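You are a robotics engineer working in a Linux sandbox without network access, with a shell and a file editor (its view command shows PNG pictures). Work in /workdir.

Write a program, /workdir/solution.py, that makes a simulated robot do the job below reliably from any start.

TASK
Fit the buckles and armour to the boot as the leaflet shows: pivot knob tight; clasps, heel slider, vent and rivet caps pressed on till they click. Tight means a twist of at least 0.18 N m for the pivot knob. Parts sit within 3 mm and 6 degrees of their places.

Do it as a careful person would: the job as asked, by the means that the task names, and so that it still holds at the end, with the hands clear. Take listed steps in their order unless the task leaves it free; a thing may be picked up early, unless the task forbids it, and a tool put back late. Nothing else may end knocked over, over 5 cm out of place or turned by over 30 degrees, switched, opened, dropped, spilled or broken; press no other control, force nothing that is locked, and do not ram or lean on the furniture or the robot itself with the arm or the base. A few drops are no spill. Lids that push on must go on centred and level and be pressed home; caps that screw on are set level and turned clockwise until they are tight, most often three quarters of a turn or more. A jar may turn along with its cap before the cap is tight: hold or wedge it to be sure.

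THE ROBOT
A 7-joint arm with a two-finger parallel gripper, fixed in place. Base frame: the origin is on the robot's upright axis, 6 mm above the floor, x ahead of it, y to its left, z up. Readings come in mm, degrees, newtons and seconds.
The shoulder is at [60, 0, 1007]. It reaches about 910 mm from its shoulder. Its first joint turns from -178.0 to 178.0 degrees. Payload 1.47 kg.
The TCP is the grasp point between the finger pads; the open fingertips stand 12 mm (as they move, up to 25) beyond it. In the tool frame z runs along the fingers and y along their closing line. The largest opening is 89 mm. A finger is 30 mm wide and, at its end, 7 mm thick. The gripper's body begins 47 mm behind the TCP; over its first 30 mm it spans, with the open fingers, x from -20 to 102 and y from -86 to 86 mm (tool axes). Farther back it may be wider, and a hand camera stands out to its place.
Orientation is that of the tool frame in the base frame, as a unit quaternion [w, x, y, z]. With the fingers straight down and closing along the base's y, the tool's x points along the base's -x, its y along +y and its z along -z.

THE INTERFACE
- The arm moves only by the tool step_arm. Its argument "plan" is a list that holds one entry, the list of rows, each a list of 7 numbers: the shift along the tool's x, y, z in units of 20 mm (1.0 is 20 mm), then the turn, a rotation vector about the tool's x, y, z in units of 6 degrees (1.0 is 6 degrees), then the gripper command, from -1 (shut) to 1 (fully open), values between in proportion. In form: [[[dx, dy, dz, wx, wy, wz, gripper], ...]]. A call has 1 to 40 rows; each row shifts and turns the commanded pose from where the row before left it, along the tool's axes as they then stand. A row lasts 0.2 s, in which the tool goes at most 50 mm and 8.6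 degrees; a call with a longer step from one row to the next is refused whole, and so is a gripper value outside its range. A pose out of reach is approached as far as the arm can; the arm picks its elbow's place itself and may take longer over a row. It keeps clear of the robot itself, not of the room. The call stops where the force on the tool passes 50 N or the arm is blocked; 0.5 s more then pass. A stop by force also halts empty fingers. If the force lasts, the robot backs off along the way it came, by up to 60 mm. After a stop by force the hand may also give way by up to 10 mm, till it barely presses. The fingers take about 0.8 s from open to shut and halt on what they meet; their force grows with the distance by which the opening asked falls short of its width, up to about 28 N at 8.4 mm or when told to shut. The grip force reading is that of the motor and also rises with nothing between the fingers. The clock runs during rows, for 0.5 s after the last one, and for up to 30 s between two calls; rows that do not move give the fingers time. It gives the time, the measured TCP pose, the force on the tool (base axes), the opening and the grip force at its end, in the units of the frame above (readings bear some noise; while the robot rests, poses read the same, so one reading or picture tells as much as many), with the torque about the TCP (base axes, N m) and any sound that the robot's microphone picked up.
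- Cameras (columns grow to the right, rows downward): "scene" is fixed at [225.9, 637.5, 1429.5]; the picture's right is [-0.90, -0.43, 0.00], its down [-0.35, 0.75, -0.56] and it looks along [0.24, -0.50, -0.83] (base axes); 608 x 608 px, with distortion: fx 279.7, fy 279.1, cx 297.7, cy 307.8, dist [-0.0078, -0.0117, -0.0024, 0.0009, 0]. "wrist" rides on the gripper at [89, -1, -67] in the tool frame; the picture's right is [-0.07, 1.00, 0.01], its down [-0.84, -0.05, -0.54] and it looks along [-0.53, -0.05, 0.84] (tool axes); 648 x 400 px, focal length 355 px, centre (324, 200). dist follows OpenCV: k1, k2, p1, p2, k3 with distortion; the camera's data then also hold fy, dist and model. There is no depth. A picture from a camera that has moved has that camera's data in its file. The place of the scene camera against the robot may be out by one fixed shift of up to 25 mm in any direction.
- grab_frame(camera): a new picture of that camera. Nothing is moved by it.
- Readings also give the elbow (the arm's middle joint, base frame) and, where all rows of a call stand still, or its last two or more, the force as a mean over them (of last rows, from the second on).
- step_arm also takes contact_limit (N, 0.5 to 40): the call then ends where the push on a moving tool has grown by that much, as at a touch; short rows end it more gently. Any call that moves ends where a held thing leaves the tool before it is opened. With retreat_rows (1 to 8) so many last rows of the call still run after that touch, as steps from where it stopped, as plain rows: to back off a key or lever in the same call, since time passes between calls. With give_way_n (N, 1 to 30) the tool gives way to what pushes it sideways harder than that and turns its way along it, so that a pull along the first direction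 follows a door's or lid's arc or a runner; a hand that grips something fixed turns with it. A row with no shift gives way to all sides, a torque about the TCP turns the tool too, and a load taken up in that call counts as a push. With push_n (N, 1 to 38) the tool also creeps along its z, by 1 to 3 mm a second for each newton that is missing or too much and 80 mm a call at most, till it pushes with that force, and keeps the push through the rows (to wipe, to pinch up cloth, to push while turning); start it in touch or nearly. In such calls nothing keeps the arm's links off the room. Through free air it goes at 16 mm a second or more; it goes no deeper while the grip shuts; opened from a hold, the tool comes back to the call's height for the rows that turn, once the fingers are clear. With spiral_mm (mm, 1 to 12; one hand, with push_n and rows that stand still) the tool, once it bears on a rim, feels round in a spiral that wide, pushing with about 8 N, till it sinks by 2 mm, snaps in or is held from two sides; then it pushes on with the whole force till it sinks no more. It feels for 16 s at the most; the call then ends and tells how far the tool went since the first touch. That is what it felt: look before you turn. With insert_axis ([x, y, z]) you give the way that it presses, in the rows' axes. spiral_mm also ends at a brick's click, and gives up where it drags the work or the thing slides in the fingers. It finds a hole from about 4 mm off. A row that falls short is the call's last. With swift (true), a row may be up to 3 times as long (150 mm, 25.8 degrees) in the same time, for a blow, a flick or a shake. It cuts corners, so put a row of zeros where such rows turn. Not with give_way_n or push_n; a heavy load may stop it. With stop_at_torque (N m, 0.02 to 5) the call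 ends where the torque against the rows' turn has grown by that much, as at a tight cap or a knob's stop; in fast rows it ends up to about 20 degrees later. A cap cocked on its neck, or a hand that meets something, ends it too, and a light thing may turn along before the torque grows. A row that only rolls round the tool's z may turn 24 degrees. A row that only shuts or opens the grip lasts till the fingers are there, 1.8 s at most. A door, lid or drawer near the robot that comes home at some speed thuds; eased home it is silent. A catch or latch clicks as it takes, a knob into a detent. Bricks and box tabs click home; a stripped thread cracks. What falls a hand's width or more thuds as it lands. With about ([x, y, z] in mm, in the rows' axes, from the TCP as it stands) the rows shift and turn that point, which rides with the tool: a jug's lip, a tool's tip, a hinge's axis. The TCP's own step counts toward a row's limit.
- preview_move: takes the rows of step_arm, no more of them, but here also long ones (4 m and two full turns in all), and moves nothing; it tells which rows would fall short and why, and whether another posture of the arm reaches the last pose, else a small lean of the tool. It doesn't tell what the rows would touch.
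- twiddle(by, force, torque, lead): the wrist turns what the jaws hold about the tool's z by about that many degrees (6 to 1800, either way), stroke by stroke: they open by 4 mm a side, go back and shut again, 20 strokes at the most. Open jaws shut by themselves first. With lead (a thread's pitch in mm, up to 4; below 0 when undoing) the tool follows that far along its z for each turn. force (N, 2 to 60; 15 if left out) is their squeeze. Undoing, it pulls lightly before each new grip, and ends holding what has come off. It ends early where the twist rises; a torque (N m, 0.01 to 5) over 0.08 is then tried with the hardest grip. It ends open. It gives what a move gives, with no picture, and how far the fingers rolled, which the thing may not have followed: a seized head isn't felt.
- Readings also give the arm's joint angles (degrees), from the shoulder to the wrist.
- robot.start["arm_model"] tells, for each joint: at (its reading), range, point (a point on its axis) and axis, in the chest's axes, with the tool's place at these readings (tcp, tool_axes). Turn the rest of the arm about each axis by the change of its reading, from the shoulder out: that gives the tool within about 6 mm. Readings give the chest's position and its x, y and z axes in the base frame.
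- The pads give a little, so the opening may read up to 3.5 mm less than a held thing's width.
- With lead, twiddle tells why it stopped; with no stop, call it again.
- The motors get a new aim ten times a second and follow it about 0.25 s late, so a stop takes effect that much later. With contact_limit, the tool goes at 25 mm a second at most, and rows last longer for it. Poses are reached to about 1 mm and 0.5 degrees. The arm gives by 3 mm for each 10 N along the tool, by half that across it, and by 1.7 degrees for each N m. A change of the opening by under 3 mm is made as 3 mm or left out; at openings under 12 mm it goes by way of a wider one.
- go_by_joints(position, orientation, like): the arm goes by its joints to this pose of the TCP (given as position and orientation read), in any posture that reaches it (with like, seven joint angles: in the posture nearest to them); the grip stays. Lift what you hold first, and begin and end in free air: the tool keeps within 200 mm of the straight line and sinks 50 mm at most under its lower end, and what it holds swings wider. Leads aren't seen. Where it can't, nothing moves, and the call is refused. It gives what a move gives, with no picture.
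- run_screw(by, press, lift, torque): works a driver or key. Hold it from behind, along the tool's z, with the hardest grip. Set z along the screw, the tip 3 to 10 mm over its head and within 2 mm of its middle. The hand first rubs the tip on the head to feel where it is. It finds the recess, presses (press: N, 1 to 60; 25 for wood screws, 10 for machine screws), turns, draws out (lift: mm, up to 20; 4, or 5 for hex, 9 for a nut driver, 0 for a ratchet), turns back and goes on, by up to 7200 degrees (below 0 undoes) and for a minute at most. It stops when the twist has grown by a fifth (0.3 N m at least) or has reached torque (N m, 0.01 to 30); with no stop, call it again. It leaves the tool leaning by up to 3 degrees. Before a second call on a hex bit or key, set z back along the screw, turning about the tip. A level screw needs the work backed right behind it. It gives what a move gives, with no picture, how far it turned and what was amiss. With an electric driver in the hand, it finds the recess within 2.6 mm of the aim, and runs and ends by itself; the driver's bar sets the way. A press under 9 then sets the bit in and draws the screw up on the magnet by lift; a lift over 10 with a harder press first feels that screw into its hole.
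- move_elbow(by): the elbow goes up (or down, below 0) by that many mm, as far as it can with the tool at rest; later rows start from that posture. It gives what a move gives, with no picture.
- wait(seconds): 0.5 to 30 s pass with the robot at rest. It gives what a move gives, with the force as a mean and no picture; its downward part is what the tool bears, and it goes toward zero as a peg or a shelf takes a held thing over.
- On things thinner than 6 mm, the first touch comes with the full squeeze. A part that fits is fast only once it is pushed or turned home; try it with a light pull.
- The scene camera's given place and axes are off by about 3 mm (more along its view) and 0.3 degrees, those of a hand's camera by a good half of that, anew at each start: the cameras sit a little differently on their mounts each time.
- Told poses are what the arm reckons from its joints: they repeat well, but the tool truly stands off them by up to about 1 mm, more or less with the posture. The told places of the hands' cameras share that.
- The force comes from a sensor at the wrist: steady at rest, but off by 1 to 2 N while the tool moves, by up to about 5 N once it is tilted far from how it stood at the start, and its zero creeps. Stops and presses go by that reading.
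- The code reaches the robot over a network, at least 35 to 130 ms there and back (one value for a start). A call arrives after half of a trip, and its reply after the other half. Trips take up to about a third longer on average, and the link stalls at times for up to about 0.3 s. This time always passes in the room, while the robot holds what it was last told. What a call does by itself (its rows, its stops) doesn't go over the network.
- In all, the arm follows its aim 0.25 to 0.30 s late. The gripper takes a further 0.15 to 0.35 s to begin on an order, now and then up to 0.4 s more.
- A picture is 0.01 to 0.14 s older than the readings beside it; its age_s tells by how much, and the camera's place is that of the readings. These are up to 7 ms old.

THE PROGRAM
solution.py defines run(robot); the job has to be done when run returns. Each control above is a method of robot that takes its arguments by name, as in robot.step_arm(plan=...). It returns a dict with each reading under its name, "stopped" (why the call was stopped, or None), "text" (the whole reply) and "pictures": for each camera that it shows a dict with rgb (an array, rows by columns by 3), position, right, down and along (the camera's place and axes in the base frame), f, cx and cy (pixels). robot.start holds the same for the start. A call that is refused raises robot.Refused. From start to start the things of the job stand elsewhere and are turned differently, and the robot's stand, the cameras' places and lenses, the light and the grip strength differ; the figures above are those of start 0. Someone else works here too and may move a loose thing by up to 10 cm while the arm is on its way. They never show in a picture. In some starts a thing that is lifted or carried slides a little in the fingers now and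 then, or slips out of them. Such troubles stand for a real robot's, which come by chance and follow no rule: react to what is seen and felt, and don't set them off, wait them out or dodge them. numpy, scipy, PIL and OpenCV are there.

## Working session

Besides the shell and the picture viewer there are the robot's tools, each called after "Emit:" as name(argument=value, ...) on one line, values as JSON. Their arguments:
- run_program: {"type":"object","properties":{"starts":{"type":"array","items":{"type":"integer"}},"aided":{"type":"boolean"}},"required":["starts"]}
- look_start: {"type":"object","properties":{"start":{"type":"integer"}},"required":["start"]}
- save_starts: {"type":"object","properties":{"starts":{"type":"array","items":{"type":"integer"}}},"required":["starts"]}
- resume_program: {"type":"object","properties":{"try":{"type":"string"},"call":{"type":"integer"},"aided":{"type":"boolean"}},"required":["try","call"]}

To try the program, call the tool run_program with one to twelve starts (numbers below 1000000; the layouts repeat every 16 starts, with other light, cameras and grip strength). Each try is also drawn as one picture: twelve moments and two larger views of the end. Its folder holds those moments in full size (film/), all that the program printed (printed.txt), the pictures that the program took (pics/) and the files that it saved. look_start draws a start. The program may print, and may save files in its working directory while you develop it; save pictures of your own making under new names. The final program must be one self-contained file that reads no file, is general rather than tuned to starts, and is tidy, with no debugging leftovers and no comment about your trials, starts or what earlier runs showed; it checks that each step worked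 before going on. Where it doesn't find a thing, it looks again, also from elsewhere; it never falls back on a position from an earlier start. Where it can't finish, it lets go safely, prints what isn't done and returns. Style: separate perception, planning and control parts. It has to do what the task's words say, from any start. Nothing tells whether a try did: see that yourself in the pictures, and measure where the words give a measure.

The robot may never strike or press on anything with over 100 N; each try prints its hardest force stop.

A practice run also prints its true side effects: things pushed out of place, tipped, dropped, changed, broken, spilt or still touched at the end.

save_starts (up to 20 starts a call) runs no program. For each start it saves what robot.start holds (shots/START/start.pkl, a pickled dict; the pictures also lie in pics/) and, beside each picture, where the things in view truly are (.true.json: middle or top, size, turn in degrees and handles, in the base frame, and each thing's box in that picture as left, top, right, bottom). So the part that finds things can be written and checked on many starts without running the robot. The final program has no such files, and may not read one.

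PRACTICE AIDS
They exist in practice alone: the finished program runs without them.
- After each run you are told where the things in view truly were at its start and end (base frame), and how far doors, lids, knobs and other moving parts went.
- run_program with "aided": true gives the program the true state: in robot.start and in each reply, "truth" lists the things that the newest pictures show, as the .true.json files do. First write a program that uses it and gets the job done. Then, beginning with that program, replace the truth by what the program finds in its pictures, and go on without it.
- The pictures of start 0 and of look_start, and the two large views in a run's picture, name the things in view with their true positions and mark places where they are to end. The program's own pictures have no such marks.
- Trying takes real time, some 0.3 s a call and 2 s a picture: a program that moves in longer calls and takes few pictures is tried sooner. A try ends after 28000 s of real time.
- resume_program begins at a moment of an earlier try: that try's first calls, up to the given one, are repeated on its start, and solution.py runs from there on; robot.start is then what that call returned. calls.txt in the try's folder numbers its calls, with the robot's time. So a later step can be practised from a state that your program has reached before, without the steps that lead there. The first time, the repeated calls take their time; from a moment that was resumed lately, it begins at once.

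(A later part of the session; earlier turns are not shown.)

```bash
cd /workdir && wc -l src/*.py && cat src/a_head.py src/b_shapes.py
```

```text
  118 src/a_head.py
  196 src/b_shapes.py
  113 src/c1_view.py
  161 src/c2_boot.py
  293 src/c3_parts.py
  314 src/d_plan.py
  107 src/e1_arm.py
  139 src/e2_look.py
  236 src/e3_job.py
 1677 total
"""Fits the buckles and the armour to the motorcycle boot, in the leaflet's order.

Lengths are in mm, angles in degrees and forces in newtons. The file has five parts:
geometry, the shapes of the kit and the hand, perception, planning and control.
"""
from dataclasses import dataclass, field, replace
from functools import cached_property
from itertools import combinations, product

import cv2
import numpy as np
from scipy.optimize import least_squares
from scipy.spatial import cKDTree
from scipy.spatial.transform import Rotation

# ======================================================================================
# Geometry
# ======================================================================================

UP = np.array([0.0, 0.0, 1.0])
FLAT = np.array([1.0, 1.0, 0.0])


def norm(v):
    return np.linalg.norm(v, axis=-1)


def unit(v):
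    return v / np.maximum(norm(v), 1e-9)[..., None]


def wrap(angle, period=360.0):
    return (angle + period / 2) % period - period / 2


def heading(angle):
    return np.array([np.cos(np.radians(angle)), np.sin(np.radians(angle)), 0.0])


def bearing(v):
    return float(np.degrees(np.arctan2(v[1], v[0])))


def turn(x=0.0, y=0.0, z=0.0):
    """The matrix of a rotation vector."""
    return Rotation.from_rotvec([x, y, z], degrees=True).as_matrix()


def turn_vector(matrix):
    return Rotation.from_matrix(matrix).as_rotvec(degrees=True)


def at_height(xy, z):
    xy = np.asarray(xy, float)[..., :2]
    return np.concatenate([xy, np.full(xy.shape[:-1] + (1,), float(z))], -1)


def grid(*axes):
    """All combinations of the given values, one a row."""
    return np.stack(np.meshgrid(*axes, indexing="ij"), -1).reshape(-1, len(axes)).astype(float)


def span(reach, step):
    """Steps to both sides of zero."""
    count = int(reach / step + 1e-6)
    return np.arange(-count, count + 1) * float(step)


class Pose:
    """A frame: its origin p and the matrix R, whose columns are its axes."""

    def __init__(self, p=(0.0, 0.0, 0.0), R=None):
        self.p = np.array(p, float)
        self.R = np.eye(3) if R is None else np.array(R, float)

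    def __call__(self, points):
        return np.asarray(points, float) @ self.R.T + self.p

    def __matmul__(self, other):
        return Pose(self(other.p), self.R @ other.R)

    def inverse(self):
        return Pose(-self.p @ self.R, self.R.T)

    def shifted(self, by):
        return Pose(self.p + by, self.R)

    def lifted(self, by):
        return self.shifted(by * UP)

    def at_height(self, z):
        return Pose(at_height(self.p, z), self.R)

    def towards(self, other, share):
        move = self.inverse() @ other
        return self @ Pose(share * move.p, turn(*(share * turn_vector(move.R))))

    def angle_to(self, other):
        return float(norm(turn_vector(self.R.T @ other.R)))

    @property
    def yaw(self):
        return bearing(self.R[:, 0])


def level(point, yaw=0.0):
    return Pose(point, turn(z=yaw))


def small_move(six):
    return Pose(six[:3], turn(*six[3:]))


def hand_axes(yaw, tilt=0.0):
    """Fingers down, the camera's side towards yaw, the fingers swung that way by tilt."""
    return turn(z=yaw) @ np.diag([1.0, -1.0, -1.0]) @ turn(y=tilt)


# ======================================================================================
# Shapes: the kit at its drawing size, and the hand
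# ======================================================================================

# The boot's frame lies on the table under the pivot stud, x towards the sole, y to the heel.
SEAT = 122.0
BUCKLE_ROWS = (-218.0, -165.0, -112.0)
PINS = np.array([[x, y, 132.4] for x in BUCKLE_ROWS for y in (42, 14)] + [
    [-40, 0, 138.6], [0, 0, 146.4], [66, 42, 128.6], [66, 18, 128.6],
    [60, -55, 127.5], [60, -73, 127.5], [67, -122, 139.2], [67, -162, 139.2]])
KNOB_LEAD = 1.0
PIN_RADIUS, PIN_FLAT, PIN_BEVEL = 3.0, 2.1, 1.2
BOOT_OUTLINE = [(-265, -66), (-110, -54), (-30, -61), (3, -84), (25, -128), (40, -180), (55, -207),
                (103, -219), (112, -205), (114, -22), (126, -10), (122, 76), (88, 77), (84, 70),
                (40, 67), (0, 58), (-45, 58), (-165, 78), (-250, 84)]
BOOT_CROWN = [(-263, -46), (-110, -38), (-30, -40), (12, -64), (38, -108), (52, -165), (62, -185),
              (100, -190), (110, -185), (112, -22), (122, -8), (122, 62), (88, 62), (84, 52),
              (40, 48), (0, 40), (-45, 40), (-165, 64), (-251, 68)]
TOE_PROP = [(18, -165), (95, -165), (95, -105), (18, -105)]
HOLDER_POST = [(-322, -15), (-262, -15), (-256, 26), (-322, 26)]
HOLDER_FOOT = [(-328, -43), (-272, -43), (-272, 52), (-328, 52)]
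BOOT_FLANK = np.mean([BOOT_OUTLINE, BOOT_CROWN], axis=0)
FIXTURE = ((BOOT_CROWN, 0, 20), (BOOT_FLANK, 20, 38), (BOOT_OUTLINE, 37, 88), (BOOT_FLANK, 88, 106),
           (BOOT_CROWN, 106, 119), (HOLDER_POST, 0, 86), (HOLDER_FOOT, 0, 12), (TOE_PROP, 0, 14))


def disc(radius, x=0.0, corners=24):
    return np.array([[x, 0.0] + radius * heading(360.0 * k / corners)[:2] for k in range(corners)])


def oblong(length, width, cut=0.0, x=0.0, y=0.0):
    """A rectangle's outline, anticlockwise, with its corners cut off."""
    a, b = length / 2, width / 2
    half = [(a, b - cut), (a - cut, b), (cut - a, b), (-a, b - cut)] if cut else [(a, b), (-a, b)]
    return np.vstack([half, np.negative(half)]) + [x, y]


def prism(outline, height):
    return [at_height(outline, 0.0), at_height(outline, height)]


def bevelled(length, width, cut, shoulder, height, bevel):
    top = oblong(length - 2 * bevel, width - 2 * bevel, cut - 0.5 * bevel)
    return prism(oblong(length, width, cut), shoulder) + [at_height(top, height)]


def turned(*profile):
    return [at_height(disc(radius), z) for radius, z in profile]


def holes(xs, z, radius=3.2):
    return [at_height(disc(radius, x, 12), z) for x in xs]


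def slots(count, pitch, length, width, z):
    return [at_height(oblong(width, length, x=(k - (count - 1) / 2) * pitch), z) for k in range(count)]


@dataclass(eq=False)
class Shape:
    """A convex solid lofted through rings, lying on z = 0, with dark marks that face up."""

    rings: list
    marks: list = field(default_factory=list)
    period: float = 180.0    # the turn after which it looks the same; zero if it is round

    @cached_property
    def corners(self):
        return np.vstack(self.rings)

    @cached_property
    def size(self):
        return np.ptp(self.corners, axis=0)

    @cached_property
    def centre(self):
        return self.corners.min(0) + self.size / 2

    @cached_property
    def edges(self):
        """Points on the edges, their directions, both faces' normals, and flags: sharp, mark."""
        rings = np.array(self.rings)
        ahead = np.roll(rings, -1, axis=1)
        sides = unit(np.cross(ahead[:-1] - rings[:-1], rings[1:] - rings[:-1]))
        lid = np.broadcast_to(unit(rings[-1].mean(0) - rings[0].mean(0)), rings[:1].shape)
        faces = np.concatenate([-lid, sides, lid])
        lines = []
        for i, k in np.ndindex(rings.shape[:2]):
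            sharp = faces[i, k] @ faces[i + 1, k] < 0.8
            lines.append((rings[i, k], ahead[i, k], faces[i, k], faces[i + 1, k], sharp, False))
            if i:
                lines.append((rings[i - 1, k], rings[i, k], faces[i, k - 1], faces[i, k], False, False))
        for mark in self.marks:
            lines += [(a, b, UP, UP, True, True) for a, b in zip(mark, np.roll(mark, -1, axis=0))
                      if len(mark) > 4 or norm(b - a) > 3]
        rows = []
        for a, b, *rest in lines:
            count = max(1, round(norm(b - a) / 2.0))
            rows += [(a + (b - a) * (k + 0.5) / count, unit(b - a), *rest) for k in range(count)]
        return [np.array(column) for column in zip(*rows)]


def mirrored(half):
    return np.array(half + [(x, -y) for x, y in half[::-1] if y])


@dataclass(eq=False)
class Kind:
    """A sort of part: how it looks, where it is gripped and how it is fastened."""

    name: str
    shape: Shape
    colour: str
    fastening: str = "laid"    # laid, pressed or screwed
    grip_x: float = 0.0        # where along the part the fingers take it
    grip_z: float = 1.2        # how far over its underside the fingertips end
    rest_z: float = 0.0        # how far over the table it is kept
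    soft: bool = False         # it buckles in a hard grip


STRAP_OUTLINE = mirrored([(49, 5.2), (44.5, 9), (-37.3, 9), (-48, 5)])
GUARD_OUTLINE = mirrored([(27.2, 0), (22, 16), (8.3, 25.7), (-8.3, 25.7), (-52.2, 10.9), (-57, 0)])

STRAP = Kind("ratchet strap", Shape(prism(STRAP_OUTLINE, 5), holes([38], 5), 360), "grey",
             grip_x=16.0, grip_z=0.8, rest_z=11.6)
FRAME = Kind("buckle frame", Shape(prism(oblong(57.8, 24.9), 11), holes([-14, 14], 5, 3.0)), "red")
CLASP = Kind("buckle clasp", Shape(bevelled(50, 16.8, 2.5, 13, 16, 2.4), slots(7, 5, 10, 2, 16.3)),
             "grey", "pressed", grip_z=7.0)
PAD = Kind("ankle pad", Shape(prism(disc(23.8, corners=48), 7.7), holes([0], 7.4), 0), "yellow",
           grip_z=0.5, soft=True)
GUARD = Kind("ankle guard", Shape(prism(GUARD_OUTLINE, 9), holes([-40, 0], 9), 360), "white")
KNOB = Kind("pivot knob", Shape(turned((13.4, 0), (13.4, 11.5), (7.3, 14)),
                                [at_height(disc(7.3)[::-1], 14)], 0), "black", "screwed", grip_z=3.5)
VENT = Kind("air vent", Shape(bevelled(38, 26, 5, 9.2, 13, 3), slots(5, 5, 14, 2, 13.3)),
            "white", "pressed")
HEEL = Kind("heel slider", Shape(bevelled(46, 30, 5, 9, 14, 3.5)), "red", "pressed")
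TOE = Kind("toe slider", Shape(prism(oblong(72, 27, 7), 11), holes([-20, 20], 10.5)), "white")
CAP = Kind("rivet cap", Shape(turned((7.7, 0), (7.7, 9), (4.5, 11.3)), period=0), "black", "pressed")
KINDS = (STRAP, FRAME, CLASP, PAD, GUARD, KNOB, VENT, HEEL, TOE, CAP)

# The leaflet's steps: each part with its place on the boot.
STEPS = (
    *[(STRAP, level([x, -24, SEAT], 90)) for x in BUCKLE_ROWS],
    *[(FRAME, level([x, 28, SEAT + 5], 90)) for x in BUCKLE_ROWS],
    *[(CLASP, level([x, 28, SEAT + 10], 90)) for x in BUCKLE_ROWS],
    (PAD, level([0, 0, SEAT])),
    (GUARD, level([0, 0, SEAT + 8])),
    (KNOB, level([0, 0, SEAT + 17])),
    (VENT, level([60, -64, SEAT], 90)),
    (HEEL, level([66, 30, SEAT], 90)),
    (TOE, level([67, -142, SEAT], 90)),
    *[(CAP, level([67, y, SEAT + 11])) for y in (-162, -122)],
)

SHOULDER = np.array([60.0, 0.0, 1007.0])
WRIST_BEHIND, WRIST_ASIDE = 247.0, 76.0    # from the TCP to the middle of the wrist
WRIST_REACH = (225.0, 636.0)               # from the shoulder to the middle of the wrist
WRIST_RADIUS = 60.0
FULL_OPENING = 88.8
FINGER_HALF_WIDTH, FINGER_THICKNESS = 15.0, 7.0


def fingertip(opening):
    """How far the fingertips stand beyond the TCP; they swing on links of 55 mm."""
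    return np.sqrt(55.0 ** 2 - (opening / 2 - 9.0) ** 2) - 30.0


def lowest_tip(pose, opening):
    """The height of the fingertips' lowest corner."""
    half = opening / 2 + FINGER_THICKNESS
    return pose(grid([-FINGER_HALF_WIDTH, FINGER_HALF_WIDTH], [-half, half], [fingertip(opening)]))[:, 2].min()


def finger_outlines(opening):
    """Corners of the space that each finger hides from the wrist camera, in the tool frame."""
    half, tip = opening / 2, fingertip(opening)
    section = np.vstack([grid([-16, 16], [half - 0.5, half + 8], [tip + 0.5]),
                         grid([-16, 16], [half - 0.5, half + 16], [tip - 12, tip - 70])])
    return [section, section * [1, -1, 1]]


def hand_boxes(opening):
    """The hand as boxes in the tool frame, each given by two opposite corners."""
    half, tip = opening / 2, fingertip(opening)
    knuckle = 57.0 + 0.65 * half
    finger = np.array([[[-15, half, tip - 20], [15, half + 9, tip]],
                       [[-17, half, tip - 65], [17, half + 15, tip - 20]]])
    body = [[[-18, -half - 32, -50], [18, half + 32, tip - 55]],
            [[-21, -knuckle, -105], [21, knuckle, -47]],
            [[-40, -57, -260], [40, 57, -78]],
            [[-66, -48, -135], [-30, 48, -80]],
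            [[30, -10, -135], [75, 10, -85]],
            [[66, -26, -108], [114, 26, -58]]]
    return np.vstack([finger, finger * [1, -1, 1], body])
```

```bash
cd /workdir && cat src/c1_view.py src/c2_boot.py
```

```text
# ======================================================================================
# Perception: pictures
# ======================================================================================


def sample(image, pixels):
    """The image's values at any array of pixel places, zero outside it."""
    flat = np.clip(pixels.reshape(-1, 2), -100, 4000).astype(np.float32)
    count = len(flat)
    rows = np.pad(flat, ((0, 512 - count % 512), (0, 0))).reshape(-1, 512, 2)
    values = cv2.remap(image, rows, None, cv2.INTER_LINEAR)
    values = values.reshape((-1,) + image.shape[2:])[:count]
    return values.reshape(pixels.shape[:-1] + image.shape[2:])


def blur(image, sigma):
    return cv2.GaussianBlur(image, (0, 0), sigma)


def slopes(image):
    return (cv2.Scharr(image, cv2.CV_32F, 1, 0, scale=1 / 32),
            cv2.Scharr(image, cv2.CV_32F, 0, 1, scale=1 / 32))


def peaks(score, apart, least, most):
    """Rows and columns of the highest local maxima."""
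    top = cv2.dilate(score, np.ones((2 * apart + 1,) * 2, np.uint8))
    rows, columns = np.nonzero((score >= top) & (score > least))
    order = np.argsort(-score[rows, columns])[:most]
    return rows[order], columns[order]


def told_camera(picture):
    axes = np.column_stack([picture["right"], picture["down"], picture["along"]])
    return Pose(picture["position"], Rotation.from_matrix(axes).as_matrix())


class View:
    """A picture with its camera and, for the wrist camera, the hand's pose and opening."""

    def __init__(self, picture, tool=None, opening=None, correction=Pose()):
        self.picture = picture
        self.rgb = np.asarray(picture["rgb"], np.float32)
        self.focal = float(picture["f"])
        self.middle = np.array([picture["cx"], picture["cy"]], float)
        self.told = told_camera(picture)
        self.camera = self.told @ correction
        self.tool, self.opening = tool, opening
        self._gradients = {}

    @cached_property
    def halved(self):
        """The view with pixels twice as large, for things close by."""
        rgb = cv2.resize(self.rgb, None, fx=0.5, fy=0.5, interpolation=cv2.INTER_AREA)
        cx, cy = (self.middle - 0.5) / 2
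        picture = dict(self.picture, rgb=rgb, f=self.focal / 2, cx=cx, cy=cy)
        return View(picture, self.tool, self.opening, self.told.inverse() @ self.camera)

    def project(self, points):
        local = (points - self.camera.p) @ self.camera.R
        return self.middle + self.focal * local[..., :2] / np.maximum(local[..., 2:], 1.0)

    def rays(self, pixels):
        return at_height((pixels - self.middle) / self.focal, 1.0) @ self.camera.R.T

    def on_plane(self, pixels, z):
        rays = self.rays(pixels)
        return self.camera.p + rays * (z - self.camera.p[2]) / np.minimum(rays[..., 2:], -0.05)

    def pixel_size(self, point):
        return float((point - self.camera.p) @ self.camera.R[:, 2]) / self.focal

    @cached_property
    def tone(self):
        """Logarithmic colours, in which a contrast is the same in light and in shade."""
        return np.log(self.rgb + 20.0)

    def gradient(self, sigma):
        """The colours' slopes against the brightness around."""
        if sigma not in self._gradients:
            around = blur(self.rgb, 3.0) + 20.0
            self._gradients[sigma] = [slope / around for slope in slopes(blur(self.rgb, sigma))]
        return self._gradients[sigma]

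    @cached_property
    def clear(self):
        """One where the picture shows the room, zero at its rim and on the fingers."""
        mask = np.zeros(self.rgb.shape[:2], np.float32)
        mask[3:-3, 3:-3] = 1.0
        if self.tool is not None:
            for corners in finger_outlines(self.opening):
                hull = cv2.convexHull(self.project(self.tool(corners)).astype(np.float32))
                cv2.fillConvexPoly(mask, np.round(hull).astype(np.int32), 0.0)
        return mask

    def sees(self, points):
        return sample(self.clear, self.project(points)) > 0.99

    def plan(self, z, centre=None, reach=420.0, step=1.0):
        """The picture as seen from straight above on a level plane: places, tones, validity."""
        rows, columns = self.rgb.shape[:2]
        if centre is None:
            centre = self.on_plane(self.middle, z)
        corners = self.on_plane(grid([0, columns], [0, rows]), z)
        low = np.maximum(corners.min(0), centre - reach)
        high = np.maximum(np.minimum(corners.max(0), centre + reach), low + 8 * step)
        xs, ys = (np.arange(low[i], high[i], step) for i in (0, 1))
        places = at_height(np.stack(np.meshgrid(xs, ys), -1), z)
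        pixels = self.project(places)
        smooth = blur(self.tone, np.clip(0.4 * step / max(self.pixel_size(centre), 0.1), 0.3, 3))
        return places, sample(smooth, pixels), sample(self.clear, pixels) > 0.99


# ======================================================================================
# Perception: the boot
# ======================================================================================


def dark_places(scene):
    """Where the fixed camera shows something large and dark within reach, best first."""
    z = SHOULDER[2] - 190.0
    axis = span(1000, 10)
    places = at_height(np.stack(np.meshgrid(axis, axis), -1) + SHOULDER[:2], z)
    seen = scene.sees(places)
    bright = sample(scene.rgb, scene.project(places)).max(-1)
    if not seen.any():
        return []
    dark = (seen & (bright < 0.5 * np.median(bright[seen]))).astype(np.float32)
    distance = norm((places - SHOULDER) * FLAT)
    score = (blur(dark, 6) - blur(dark, 18)) * ((distance > 400) & (distance < 780))
    return list(places[peaks(score, 20, 0.1, 4)])


def bright_dots(view, z):
    """Places on a level plane of small bright spots with dark surroundings."""
    places, tone, valid = view.plan(z)
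    grey = tone.mean(-1)
    gx, gy = slopes(blur(grey, 2.0))
    (xx, xy), yy = slopes(gx), slopes(gy)[1]
    roundness = -(xx + yy) / 2 - np.hypot((xx - yy) / 2, xy)
    valid = cv2.erode(valid.astype(np.uint8), np.ones((9, 9), np.uint8)) > 0
    if not valid.any():
        return np.zeros((0, 3))
    around = cv2.morphologyEx(blur(grey, 1.0), cv2.MORPH_OPEN, np.ones((11, 11), np.uint8))
    dark = cv2.dilate(around, np.ones((9, 9), np.uint8)) < np.percentile(grey[valid], 85) - 0.2
    return places[peaks(roundness * (dark & valid), 5, 0.006, 60)]


def match_pins(view, z):
    """Recognises the boot by its pattern of pins; gives their pixels by pin number."""
    dots = bright_dots(view, z)
    if len(dots) < 7:
        return {}
    seen, model = dots[:, :2] @ [1, 1j], PINS[:, :2] @ [1, 1j]
    tree = cKDTree(dots[:, :2])
    first, second = np.nonzero(~np.eye(len(seen), dtype=bool))
    best, best_score = {}, 5.5
    for i, j in combinations(range(len(model)), 2):
        if abs(model[j] - model[i]) < 100:
            continue
        factor = (seen[second] - seen[first]) / (model[j] - model[i])
        keep = (abs(factor) > 0.75) & (abs(factor) < 1.3)
        if not keep.any():
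            continue
        placed = seen[first[keep], None] + factor[keep, None] * (model - model[i])
        miss, index = tree.query(np.stack([placed.real, placed.imag], -1))
        score = np.clip(1 - (miss / 6.0) ** 2, 0, None).sum(1)
        k = score.argmax()
        if score[k] > best_score:
            best_score = score[k]
            best = {int(n): view.project(dots[index[k, n]]) for n in np.nonzero(miss[k] < 6)[0]}
    return best


def measure_pin(view, top, scale, reach):
    """The pixel of a pin's top near where it is expected, or None.

    A head with free shades on its flat, its bevel and its shank is slid over the picture.
    """
    size = view.pixel_size(top)
    around = top + grid([-5, 5], [-5, 5], [0])
    if size <= 0 or not view.sees(around).all():
        return None
    middle = view.project(top)
    pixels = middle + grid(*[span(6 * scale / size, 1)] * 2)
    flat, bevel = (view.on_plane(pixels, top[2] - d)[:, :2] - top[:2] for d in (0, PIN_BEVEL * scale))
    keep = norm(bevel) < PIN_RADIUS * scale + max(1.3, 2.5 * size)
    pixels, flat, bevel = pixels[keep], flat[keep], bevel[keep]
    run = bevel - flat
    depth = np.clip(-(bevel * run).sum(1) / np.maximum((run * run).sum(1), 1e-9), 0, 5)

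    def within(offsets, radius):
        return 0.5 + 0.5 * np.tanh((radius * scale - norm(offsets)) / (0.8 * size))

    on_flat = within(flat, PIN_FLAT)
    on_head = np.maximum(on_flat, within(bevel, PIN_RADIUS))
    on_shank = np.maximum(within(bevel + depth[:, None] * run, PIN_RADIUS) - on_head, 0)
    angle = np.arctan2(flat[:, 1], flat[:, 0])
    waves = [np.ones(len(angle))] + [f(k * angle) for k in (1, 2) for f in (np.cos, np.sin)]
    shades = [waves[0], on_flat, on_shank + 1e-6] + [(on_head - on_flat) * w for w in waves]
    basis = np.linalg.qr(np.column_stack(shades))[0]
    grey = blur(view.tone.mean(-1), 0.5)
    shift = np.zeros(2)
    for limit, step in ((reach / size, 0.6), (0.6, 0.1)):
        shifts = shift + grid(*[span(limit, step)] * 2)
        patches = sample(grey, pixels + shifts[:, None]).astype(float)
        patches -= patches.mean(1, keepdims=True)
        contrast = patches @ on_flat / on_flat.sum()
        explained = ((patches @ basis) ** 2).sum(1) / ((patches ** 2).sum(1) + 0.002 * len(pixels))
        explained *= contrast > 0.08
        shift = shifts[explained.argmax()]
    return middle + shift if explained.max() > 0.7 else None


@dataclass
class Boot:
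    """The boot's frame and the size of the whole kit against its drawing."""

    pose: Pose
    scale: float

    def place(self, points):
        return self.pose(np.asarray(points, float) * self.scale)

    def local(self, points):
        return self.pose.inverse()(points) / self.scale

    @property
    def pins(self):
        return self.place(PINS)

    @property
    def table(self):
        return float(self.pose.p[2])

    def measure(self, view, reach, numbers=range(len(PINS))):
        found = {n: measure_pin(view, self.pins[n], self.scale, reach) for n in numbers}
        return {n: pixel for n, pixel in found.items() if pixel is not None}


def rough_boot(view, pins, z):
    """The boot from one picture, were its pins at the height z."""
    numbers = list(pins)
    seen = view.on_plane(np.array(list(pins.values())), z)[:, :2] @ [1, 1j]
    model = np.column_stack([PINS[numbers, :2] @ [1, 1j], np.ones(len(numbers))])
    factor, origin = np.linalg.lstsq(model, seen, rcond=None)[0]
    foot = z - abs(factor) * PINS[numbers, 2].mean()
    return Boot(level([origin.real, origin.imag, foot], np.angle(factor, deg=True)), abs(factor))


def adjust_boot(boot, sightings):
    """Fits the boot and the wrist camera's mounting error to pins seen in several views."""
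    def unpack(x):
        return Boot(boot.pose @ level(x[:3], x[3]), boot.scale + x[4] / 100), small_move(x[5:11])

    def misses(x):
        guess, correction = unpack(x)
        found = []
        for (view, pins), sway in zip(sightings, x[11:].reshape(-1, 3)):
            view.camera = (view.told @ correction).shifted(sway)
            found.append(view.project(guess.pins[list(pins)]) - list(pins.values()))
        return np.vstack(found)

    sightings = [(view, pins) for view, pins in sightings if pins]
    spread = np.r_[[200.0] * 5, [1.7] * 3, [0.2] * 3, [0.2] * 3 * len(sightings)]
    fit = least_squares(lambda x: np.r_[misses(x).ravel() / 0.3, x / spread],
                        np.zeros(len(spread)), loss="soft_l1", f_scale=2.0)
    error = float(np.median(norm(misses(fit.x))))
    boot, correction = unpack(fit.x)
    for view, _ in sightings:
        view.camera = view.told @ correction
    return boot, correction, error
```

```bash
cd /workdir && cat src/c3_parts.py
```

```text
# ======================================================================================
# Perception: the loose parts
# ======================================================================================


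def visible_edges(shape, scale, pose, view):
    """The edge points that the view can show, in the part's frame, with directions and flags."""
    points, directions, face_a, face_b, sharp, mark = shape.edges
    points = points * scale
    to_eye = unit(pose.inverse()(view.camera.p) - points)
    a, b = (face_a * to_eye).sum(1), (face_b * to_eye).sum(1)
    keep = ((a > 0) != (b > 0)) | ((a > 0) & sharp)
    flank = np.maximum(a, b) * shape.size[2] / view.pixel_size(pose.p)
    keep &= (points[:, 2] > 0.01) | (flank > 3.0)
    keep &= view.sees(pose(points))
    return points[keep], directions[keep], mark[keep]


def edge_normals(view, pose, points, directions):
    pixels = view.project(pose(points))
    along = unit(view.project(pose(points + 0.1 * directions)) - pixels)
    return pixels, np.column_stack([-along[:, 1], along[:, 0]])


def edge_strength(view, pixels, normals, mark, sigma):
    """The contrast across edges; a mark's brightness counts only where it is the darker side."""
    gx, gy = view.gradient(sigma)
    slope = sample(gx, pixels) * normals[..., :1] + sample(gy, pixels) * normals[..., 1:]
    grey = slope.mean(-1)
    colour = 1.4 * norm(slope - grey[..., None])
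    return np.hypot(np.where(mark, np.maximum(grey, 0), grey), colour)


def search_pose(view, shape, scale, pose, shifts, spins):
    """The best of all given shifts and turns of a part, both in its own frame."""
    points, directions, mark = (a[::2] for a in visible_edges(shape, scale, pose, view))
    best, best_score = pose, 0.0
    for spin in spins if len(points) else []:
        tried = pose @ Pose(R=turn(*spin))
        normals = edge_normals(view, tried, points, directions)[1]
        moves = shifts @ pose.R.T
        strength = edge_strength(view, view.project(tried(points) + moves[:, None]), normals, mark, 1.3)
        score = (strength / (strength + 0.06)).mean(1)
        if score.max() > best_score:
            best, best_score = tried.shifted(moves[score.argmax()]), score.max()
    return best


def match_edges(view, shape, scale, pose, reach):
    """For each visible edge point: the picture's edge next to it, its normal and a weight."""
    points, directions, mark = visible_edges(shape, scale, pose, view)
    pixels, normals = edge_normals(view, pose, points, directions)
    steps = span(reach, 0.25)
    profile = edge_strength(view, pixels + steps[:, None, None] * normals, normals, mark, 0.8)
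    profile = np.pad(profile, ((0, 0), (0, 1)))
    profile = cv2.GaussianBlur(profile, (1, 13), 0, sigmaY=2.0)[:, :-1]
    best = (profile * np.exp(-(steps[:, None] / reach) ** 2)).argmax(0)
    column = np.arange(len(points))
    for _ in range(4):
        best = np.clip(best, 1, len(steps) - 2)
        best += np.argmax([profile[best + k, column] for k in (-1, 0, 1)], axis=0) - 1
    inside = (best > 0) & (best < len(steps) - 1)
    before, top, after = (profile[np.clip(best, 1, len(steps) - 2) + k, column] for k in (-1, 0, 1))
    between = np.clip((after - before) / np.maximum(4 * top - 2 * (before + after), 1e-9), -1, 1)
    found = pixels + (steps[best] + 0.25 * between)[:, None] * normals
    return points, found, normals, inside * top ** 2 / (top ** 2 + 0.035 ** 2), mark


def fit_pose(views, shape, scale, pose, free, reaches=(3.0, 2.0, 1.5)):
    """Refines the listed freedoms of a pose; gives it with the share of edges that agree."""
    def misses(x):
        move = np.zeros(6)
        move[free] = x
        moved = pose @ small_move(move)
        return moved, np.concatenate([((view.project(moved(points)) - found) * normals).sum(1)
                                      for view, (points, found, normals, _, _) in zip(views, matches)])

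    for reach in reaches:
        matches = [match_edges(view, shape, scale, pose, reach) for view in views]
        weight = np.concatenate([match[3] for match in matches])
        if len(weight) < 8:
            return pose, 0.0
        x = np.zeros(len(free))
        miss = misses(x)[1]
        jacobian = np.column_stack([(misses(0.1 * e)[1] - miss) / 0.1 for e in np.eye(len(free))])
        for soft in (reach, reach / 2, reach / 4, reach / 4):
            trust = weight / (1 + ((miss + jacobian @ x) / soft) ** 2)
            normal = jacobian.T @ (jacobian * trust[:, None]) + 0.01 * np.eye(len(free))
            x = -np.linalg.solve(normal, jacobian.T @ (trust * miss))
        pose, miss = misses(x)
    agreement = weight * np.exp(-(miss / 1.2) ** 2)
    mark = np.concatenate([match[4] for match in matches])
    shares = [agreement[group].mean() for group in (mark, ~mark) if group.sum() > 3]
    return pose, float(np.prod(shares) ** (1 / len(shares)))


@dataclass(eq=False)
class Part:
    """A part where it was last seen."""

    kind: Kind
    pose: Pose
    scale: float
    score: float = 1.0

    @property
    def centre(self):
        return self.pose(self.kind.shape.centre * self.scale)

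    @property
    def corners(self):
        return self.pose(self.kind.shape.corners * self.scale)

    @property
    def points(self):
        return self.pose(self.kind.shape.edges[0] * self.scale)

    def moved(self, by):
        return replace(self, pose=by @ self.pose)

    def covers(self, point):
        shape = self.kind.shape
        offset = self.pose.inverse()(point) / self.scale - shape.centre
        return bool((abs(offset) < shape.size / 2 + 2)[:2].all())

    def overlaps(self, other):
        return self.covers(other.centre) or other.covers(self.centre)


def has_colour(colour, tone, ground):
    """Whether tones are of a named colour, given the brightness of what lies around."""
    red, yellow = tone[..., 0] - tone[..., 1], tone[..., 1] - tone[..., 2]
    light = tone.mean(-1) - ground
    plain = (abs(red) < 0.22) & (abs(yellow) < 0.28)
    return {"red": red > 0.4,
            "yellow": (red < 0.45) & (yellow > 0.45),
            "black": plain & (light < -0.33),
            "grey": plain & (light > -0.55),
            "white": plain & (light > -0.2)}[colour]


def looks_right(view, part):
    """Whether the part has its colour and, if that is a strong one, it ends at the outline."""
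    ring = part.kind.shape.rings[1] * part.scale
    outward = ring - ring.mean(0)
    body = np.vstack([ring - share * outward for share in (0.15, 0.25, 0.4)])
    tone = np.median(sample(view.tone, view.project(part.pose(body))), axis=0)
    around = sample(view.tone, view.project(part.pose(ring + 12 * unit(outward)))).mean(-1)
    colour, ground = part.kind.colour, np.percentile(around, 65)
    if not has_colour(colour, tone, ground):
        return False
    if colour in ("grey", "white"):
        return True
    outside = np.ones(view.clear.shape, np.uint8)
    cv2.fillConvexPoly(outside, cv2.convexHull(np.round(view.project(part.corners)).astype(np.int32)), 0)
    margin = 1.5 + 1.5 / view.pixel_size(part.centre)
    rim = (abs(cv2.distanceTransform(outside, cv2.DIST_L2, 3) - margin) < 0.7) & (view.clear > 0)
    if colour == "black":
        ground = tone.mean() + 0.55
    return bool(rim.any() and has_colour(colour, view.tone[rim], ground).mean() < 0.12)


def refit(view, part, reach=3.0, spin=6.0):
    """The part as the view shows it on the same level, close to where it is thought to be."""
    shape = part.kind.shape
    step = float(np.clip(1.5 * view.pixel_size(part.centre), 0.7, 1.5))
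    shifts = grid(span(reach, step), span(reach, step), [0])
    spins = grid([0], [0], span(spin, 2) if shape.period else [0])
    pose = search_pose(view, shape, part.scale, part.pose, shifts, spins)
    pose, score = fit_pose([view], shape, part.scale, pose, [0, 1, 5] if shape.period else [0, 1])
    return replace(part, pose=pose, score=score)


def refit_held(view, held):
    """A part that is squared up between the fingers, where the view shows it along them."""
    view, shape = view.halved, held.kind.shape
    along = span(4.2, 0.6)[:, None] * held.pose.R[0]
    pose = search_pose(view, shape, held.scale, view.tool @ held.pose, along, [(0, 0, 0)])
    pose, score = fit_pose([view], shape, held.scale, pose, [0])
    return replace(held, pose=view.tool.inverse() @ pose, score=score)


def hides(view, part, point, margin=0.0):
    """Whether a point shows within a part's outline, or nearer to it than the margin."""
    outline = cv2.convexHull(view.project(part.corners).astype(np.float32))
    return cv2.pointPolygonTest(outline, tuple(view.project(point)), True) > -margin / view.pixel_size(point)


def outline_scores(directions, shape, scale, step):
    """How well a shape's top fits at each cell of a plan, and at which turn it fits best."""
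    points, along, face_a, face_b, _, mark = shape.edges
    outline = (points[:, 2] > 0.01) & (np.minimum(face_a[:, 2], face_b[:, 2]) < 0.1) & (abs(along[:, 2]) < 0.1)
    points, along = (a[outline | mark, :2] @ [1, 1j] for a in (points * scale / step, along))
    half = int(abs(points).max()) + 1
    yaws = np.arange(0, shape.period or 1, min(15.0, 180.0 / half))
    scores = []
    for spin in np.exp(1j * np.radians(yaws)):
        kernel = np.zeros((2 * half + 1,) * 2, complex)
        cells = np.round(points * spin) + half * (1 + 1j)
        np.add.at(kernel, (cells.imag.astype(int), cells.real.astype(int)), -(along * spin) ** 2)
        scores.append(sum(cv2.filter2D(image, -1, weights.astype(np.float32) / len(points))
                          for image, weights in zip(directions, (kernel.real, kernel.imag))))
    return np.max(scores, axis=0), yaws[np.argmax(scores, axis=0)]


def edge_directions(tone, valid):
    """Two images that give the direction of each edge, whichever side is the brighter."""
    gx, gy = slopes(blur(tone, 0.6))
    doubled = ((gx + 1j * gy) ** 2).mean(-1)
    doubled *= cv2.erode(valid.astype(np.uint8), np.ones((5, 5), np.uint8)) / (abs(doubled) + 0.04 ** 2)
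    return [blur(image.astype(np.float32), 0.6) for image in (doubled.real, doubled.imag)]


def find_parts(view, kinds, table, scale, centre=None, reach=300.0, step=1.5):
    """All parts of the given kinds that the view shows lying on the table."""
    places, tone, valid = view.plan(table + 12 * scale, centre, reach, step)
    if not valid.any():
        return []
    directions = edge_directions(tone, valid)
    ground = cv2.medianBlur((tone.mean(-1) * 40).astype(np.uint8), 2 * int(30 / step) + 1) / 40.0
    found = []
    for kind in kinds:
        shape = kind.shape
        tinted = (has_colour(kind.colour, tone, ground) & valid).astype(np.float32)
        tinted = blur(tinted, 0.3 * shape.size[1] / step) > 0.25
        if not tinted.any():
            continue
        score, yaw = outline_scores(directions, shape, scale, step)
        for cell in zip(*peaks(score * tinted, int(4 / step), 0.25, 14)):
            for flip in (0, 180) if shape.period == 360 else (0,):
                pose = level(at_height(places[cell], table + kind.rest_z * scale), yaw[cell] + flip)
                part = refit(view, Part(kind, pose, scale), reach=4.5)
                if part.score > 0.35 and view.sees(part.corners).mean() > 0.8 and looks_right(view, part):
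                    found.append(part)
    return best_apart(found)


def best_apart(parts):
    """Of parts that claim the same place, the one that explains the most."""
    kept = []
    for part in sorted(parts, key=lambda p: -p.score * p.kind.shape.size[0] ** 0.2):
        if not any(part.overlaps(other) for other in kept):
            kept.append(part)
    return kept


def stereo_points(views):
    """Points in the room, from features that two of the views share."""
    sift, matcher = cv2.SIFT_create(contrastThreshold=0.02), cv2.BFMatcher()
    features = [(view, *sift.detectAndCompute(view.rgb.mean(-1).astype(np.uint8), view.clear.astype(np.uint8)))
                for view in views]
    points = [np.zeros((0, 3))]
    for (a, keys_a, looks_a), (b, keys_b, looks_b) in combinations(features, 2):
        base = b.camera.p - a.camera.p
        if min(len(keys_a), len(keys_b)) < 10 or norm(base) < 60:
            continue
        pairs = [m for m, n in matcher.knnMatch(looks_a, looks_b, k=2) if m.distance < 0.8 * n.distance]
        if not pairs:
            continue
        ray_a = unit(a.rays(np.array([keys_a[m.queryIdx].pt for m in pairs])))
        ray_b = unit(b.rays(np.array([keys_b[m.trainIdx].pt for m in pairs])))
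        across = np.cross(ray_a, ray_b)
        depth = (np.cross(base, ray_b) * across).sum(1) / np.maximum(norm(across) ** 2, 1e-9)
        meet = (abs(unit(across) @ base) < 2.5) & (depth > 80)
        points.append((a.camera.p + depth[:, None] * ray_a)[meet])
    return np.vstack(points)


def find_leaflet(views, boot):
    """Points that cover the leaflet's leaning face, or None if the views don't show it."""
    points = stereo_points(views)
    local = boot.local(points)
    off_boot = np.array([cv2.pointPolygonTest(np.float32(BOOT_OUTLINE), (x, y), True) < -15
                         for x, y, _ in local], bool)
    points = points[off_boot & (local[:, 2] > 20) & (local[:, 2] < 300) & (norm(local) < 750)]
    if len(points) < 40:
        return None
    trios = points[np.random.default_rng(0).integers(len(points), size=(3, 600))]
    normals = unit(np.cross(trios[1] - trios[0], trios[2] - trios[0]))
    near = abs(points @ normals.T - (trios[0] * normals).sum(1)) < 3.0
    near &= (abs(normals[:, 2]) < 0.8) & (norm(normals) > 0.5)
    points = points[near[:, near.sum(0).argmax()]]
    if len(points) < 40:
        return None
    middle = points.mean(0)
    normal = np.linalg.svd(points - middle, full_matrices=False)[2][2]
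    across = unit(np.cross(normal, UP))
    rise = np.cross(across, normal)
    side = (points - middle) @ across
    heights = np.arange(0, 275 * boot.scale, 7) + boot.table - middle[2]
    return middle + grid(np.arange(side.min() - 40, side.max() + 40, 8), heights) @ [across, rise / rise[2]]
```

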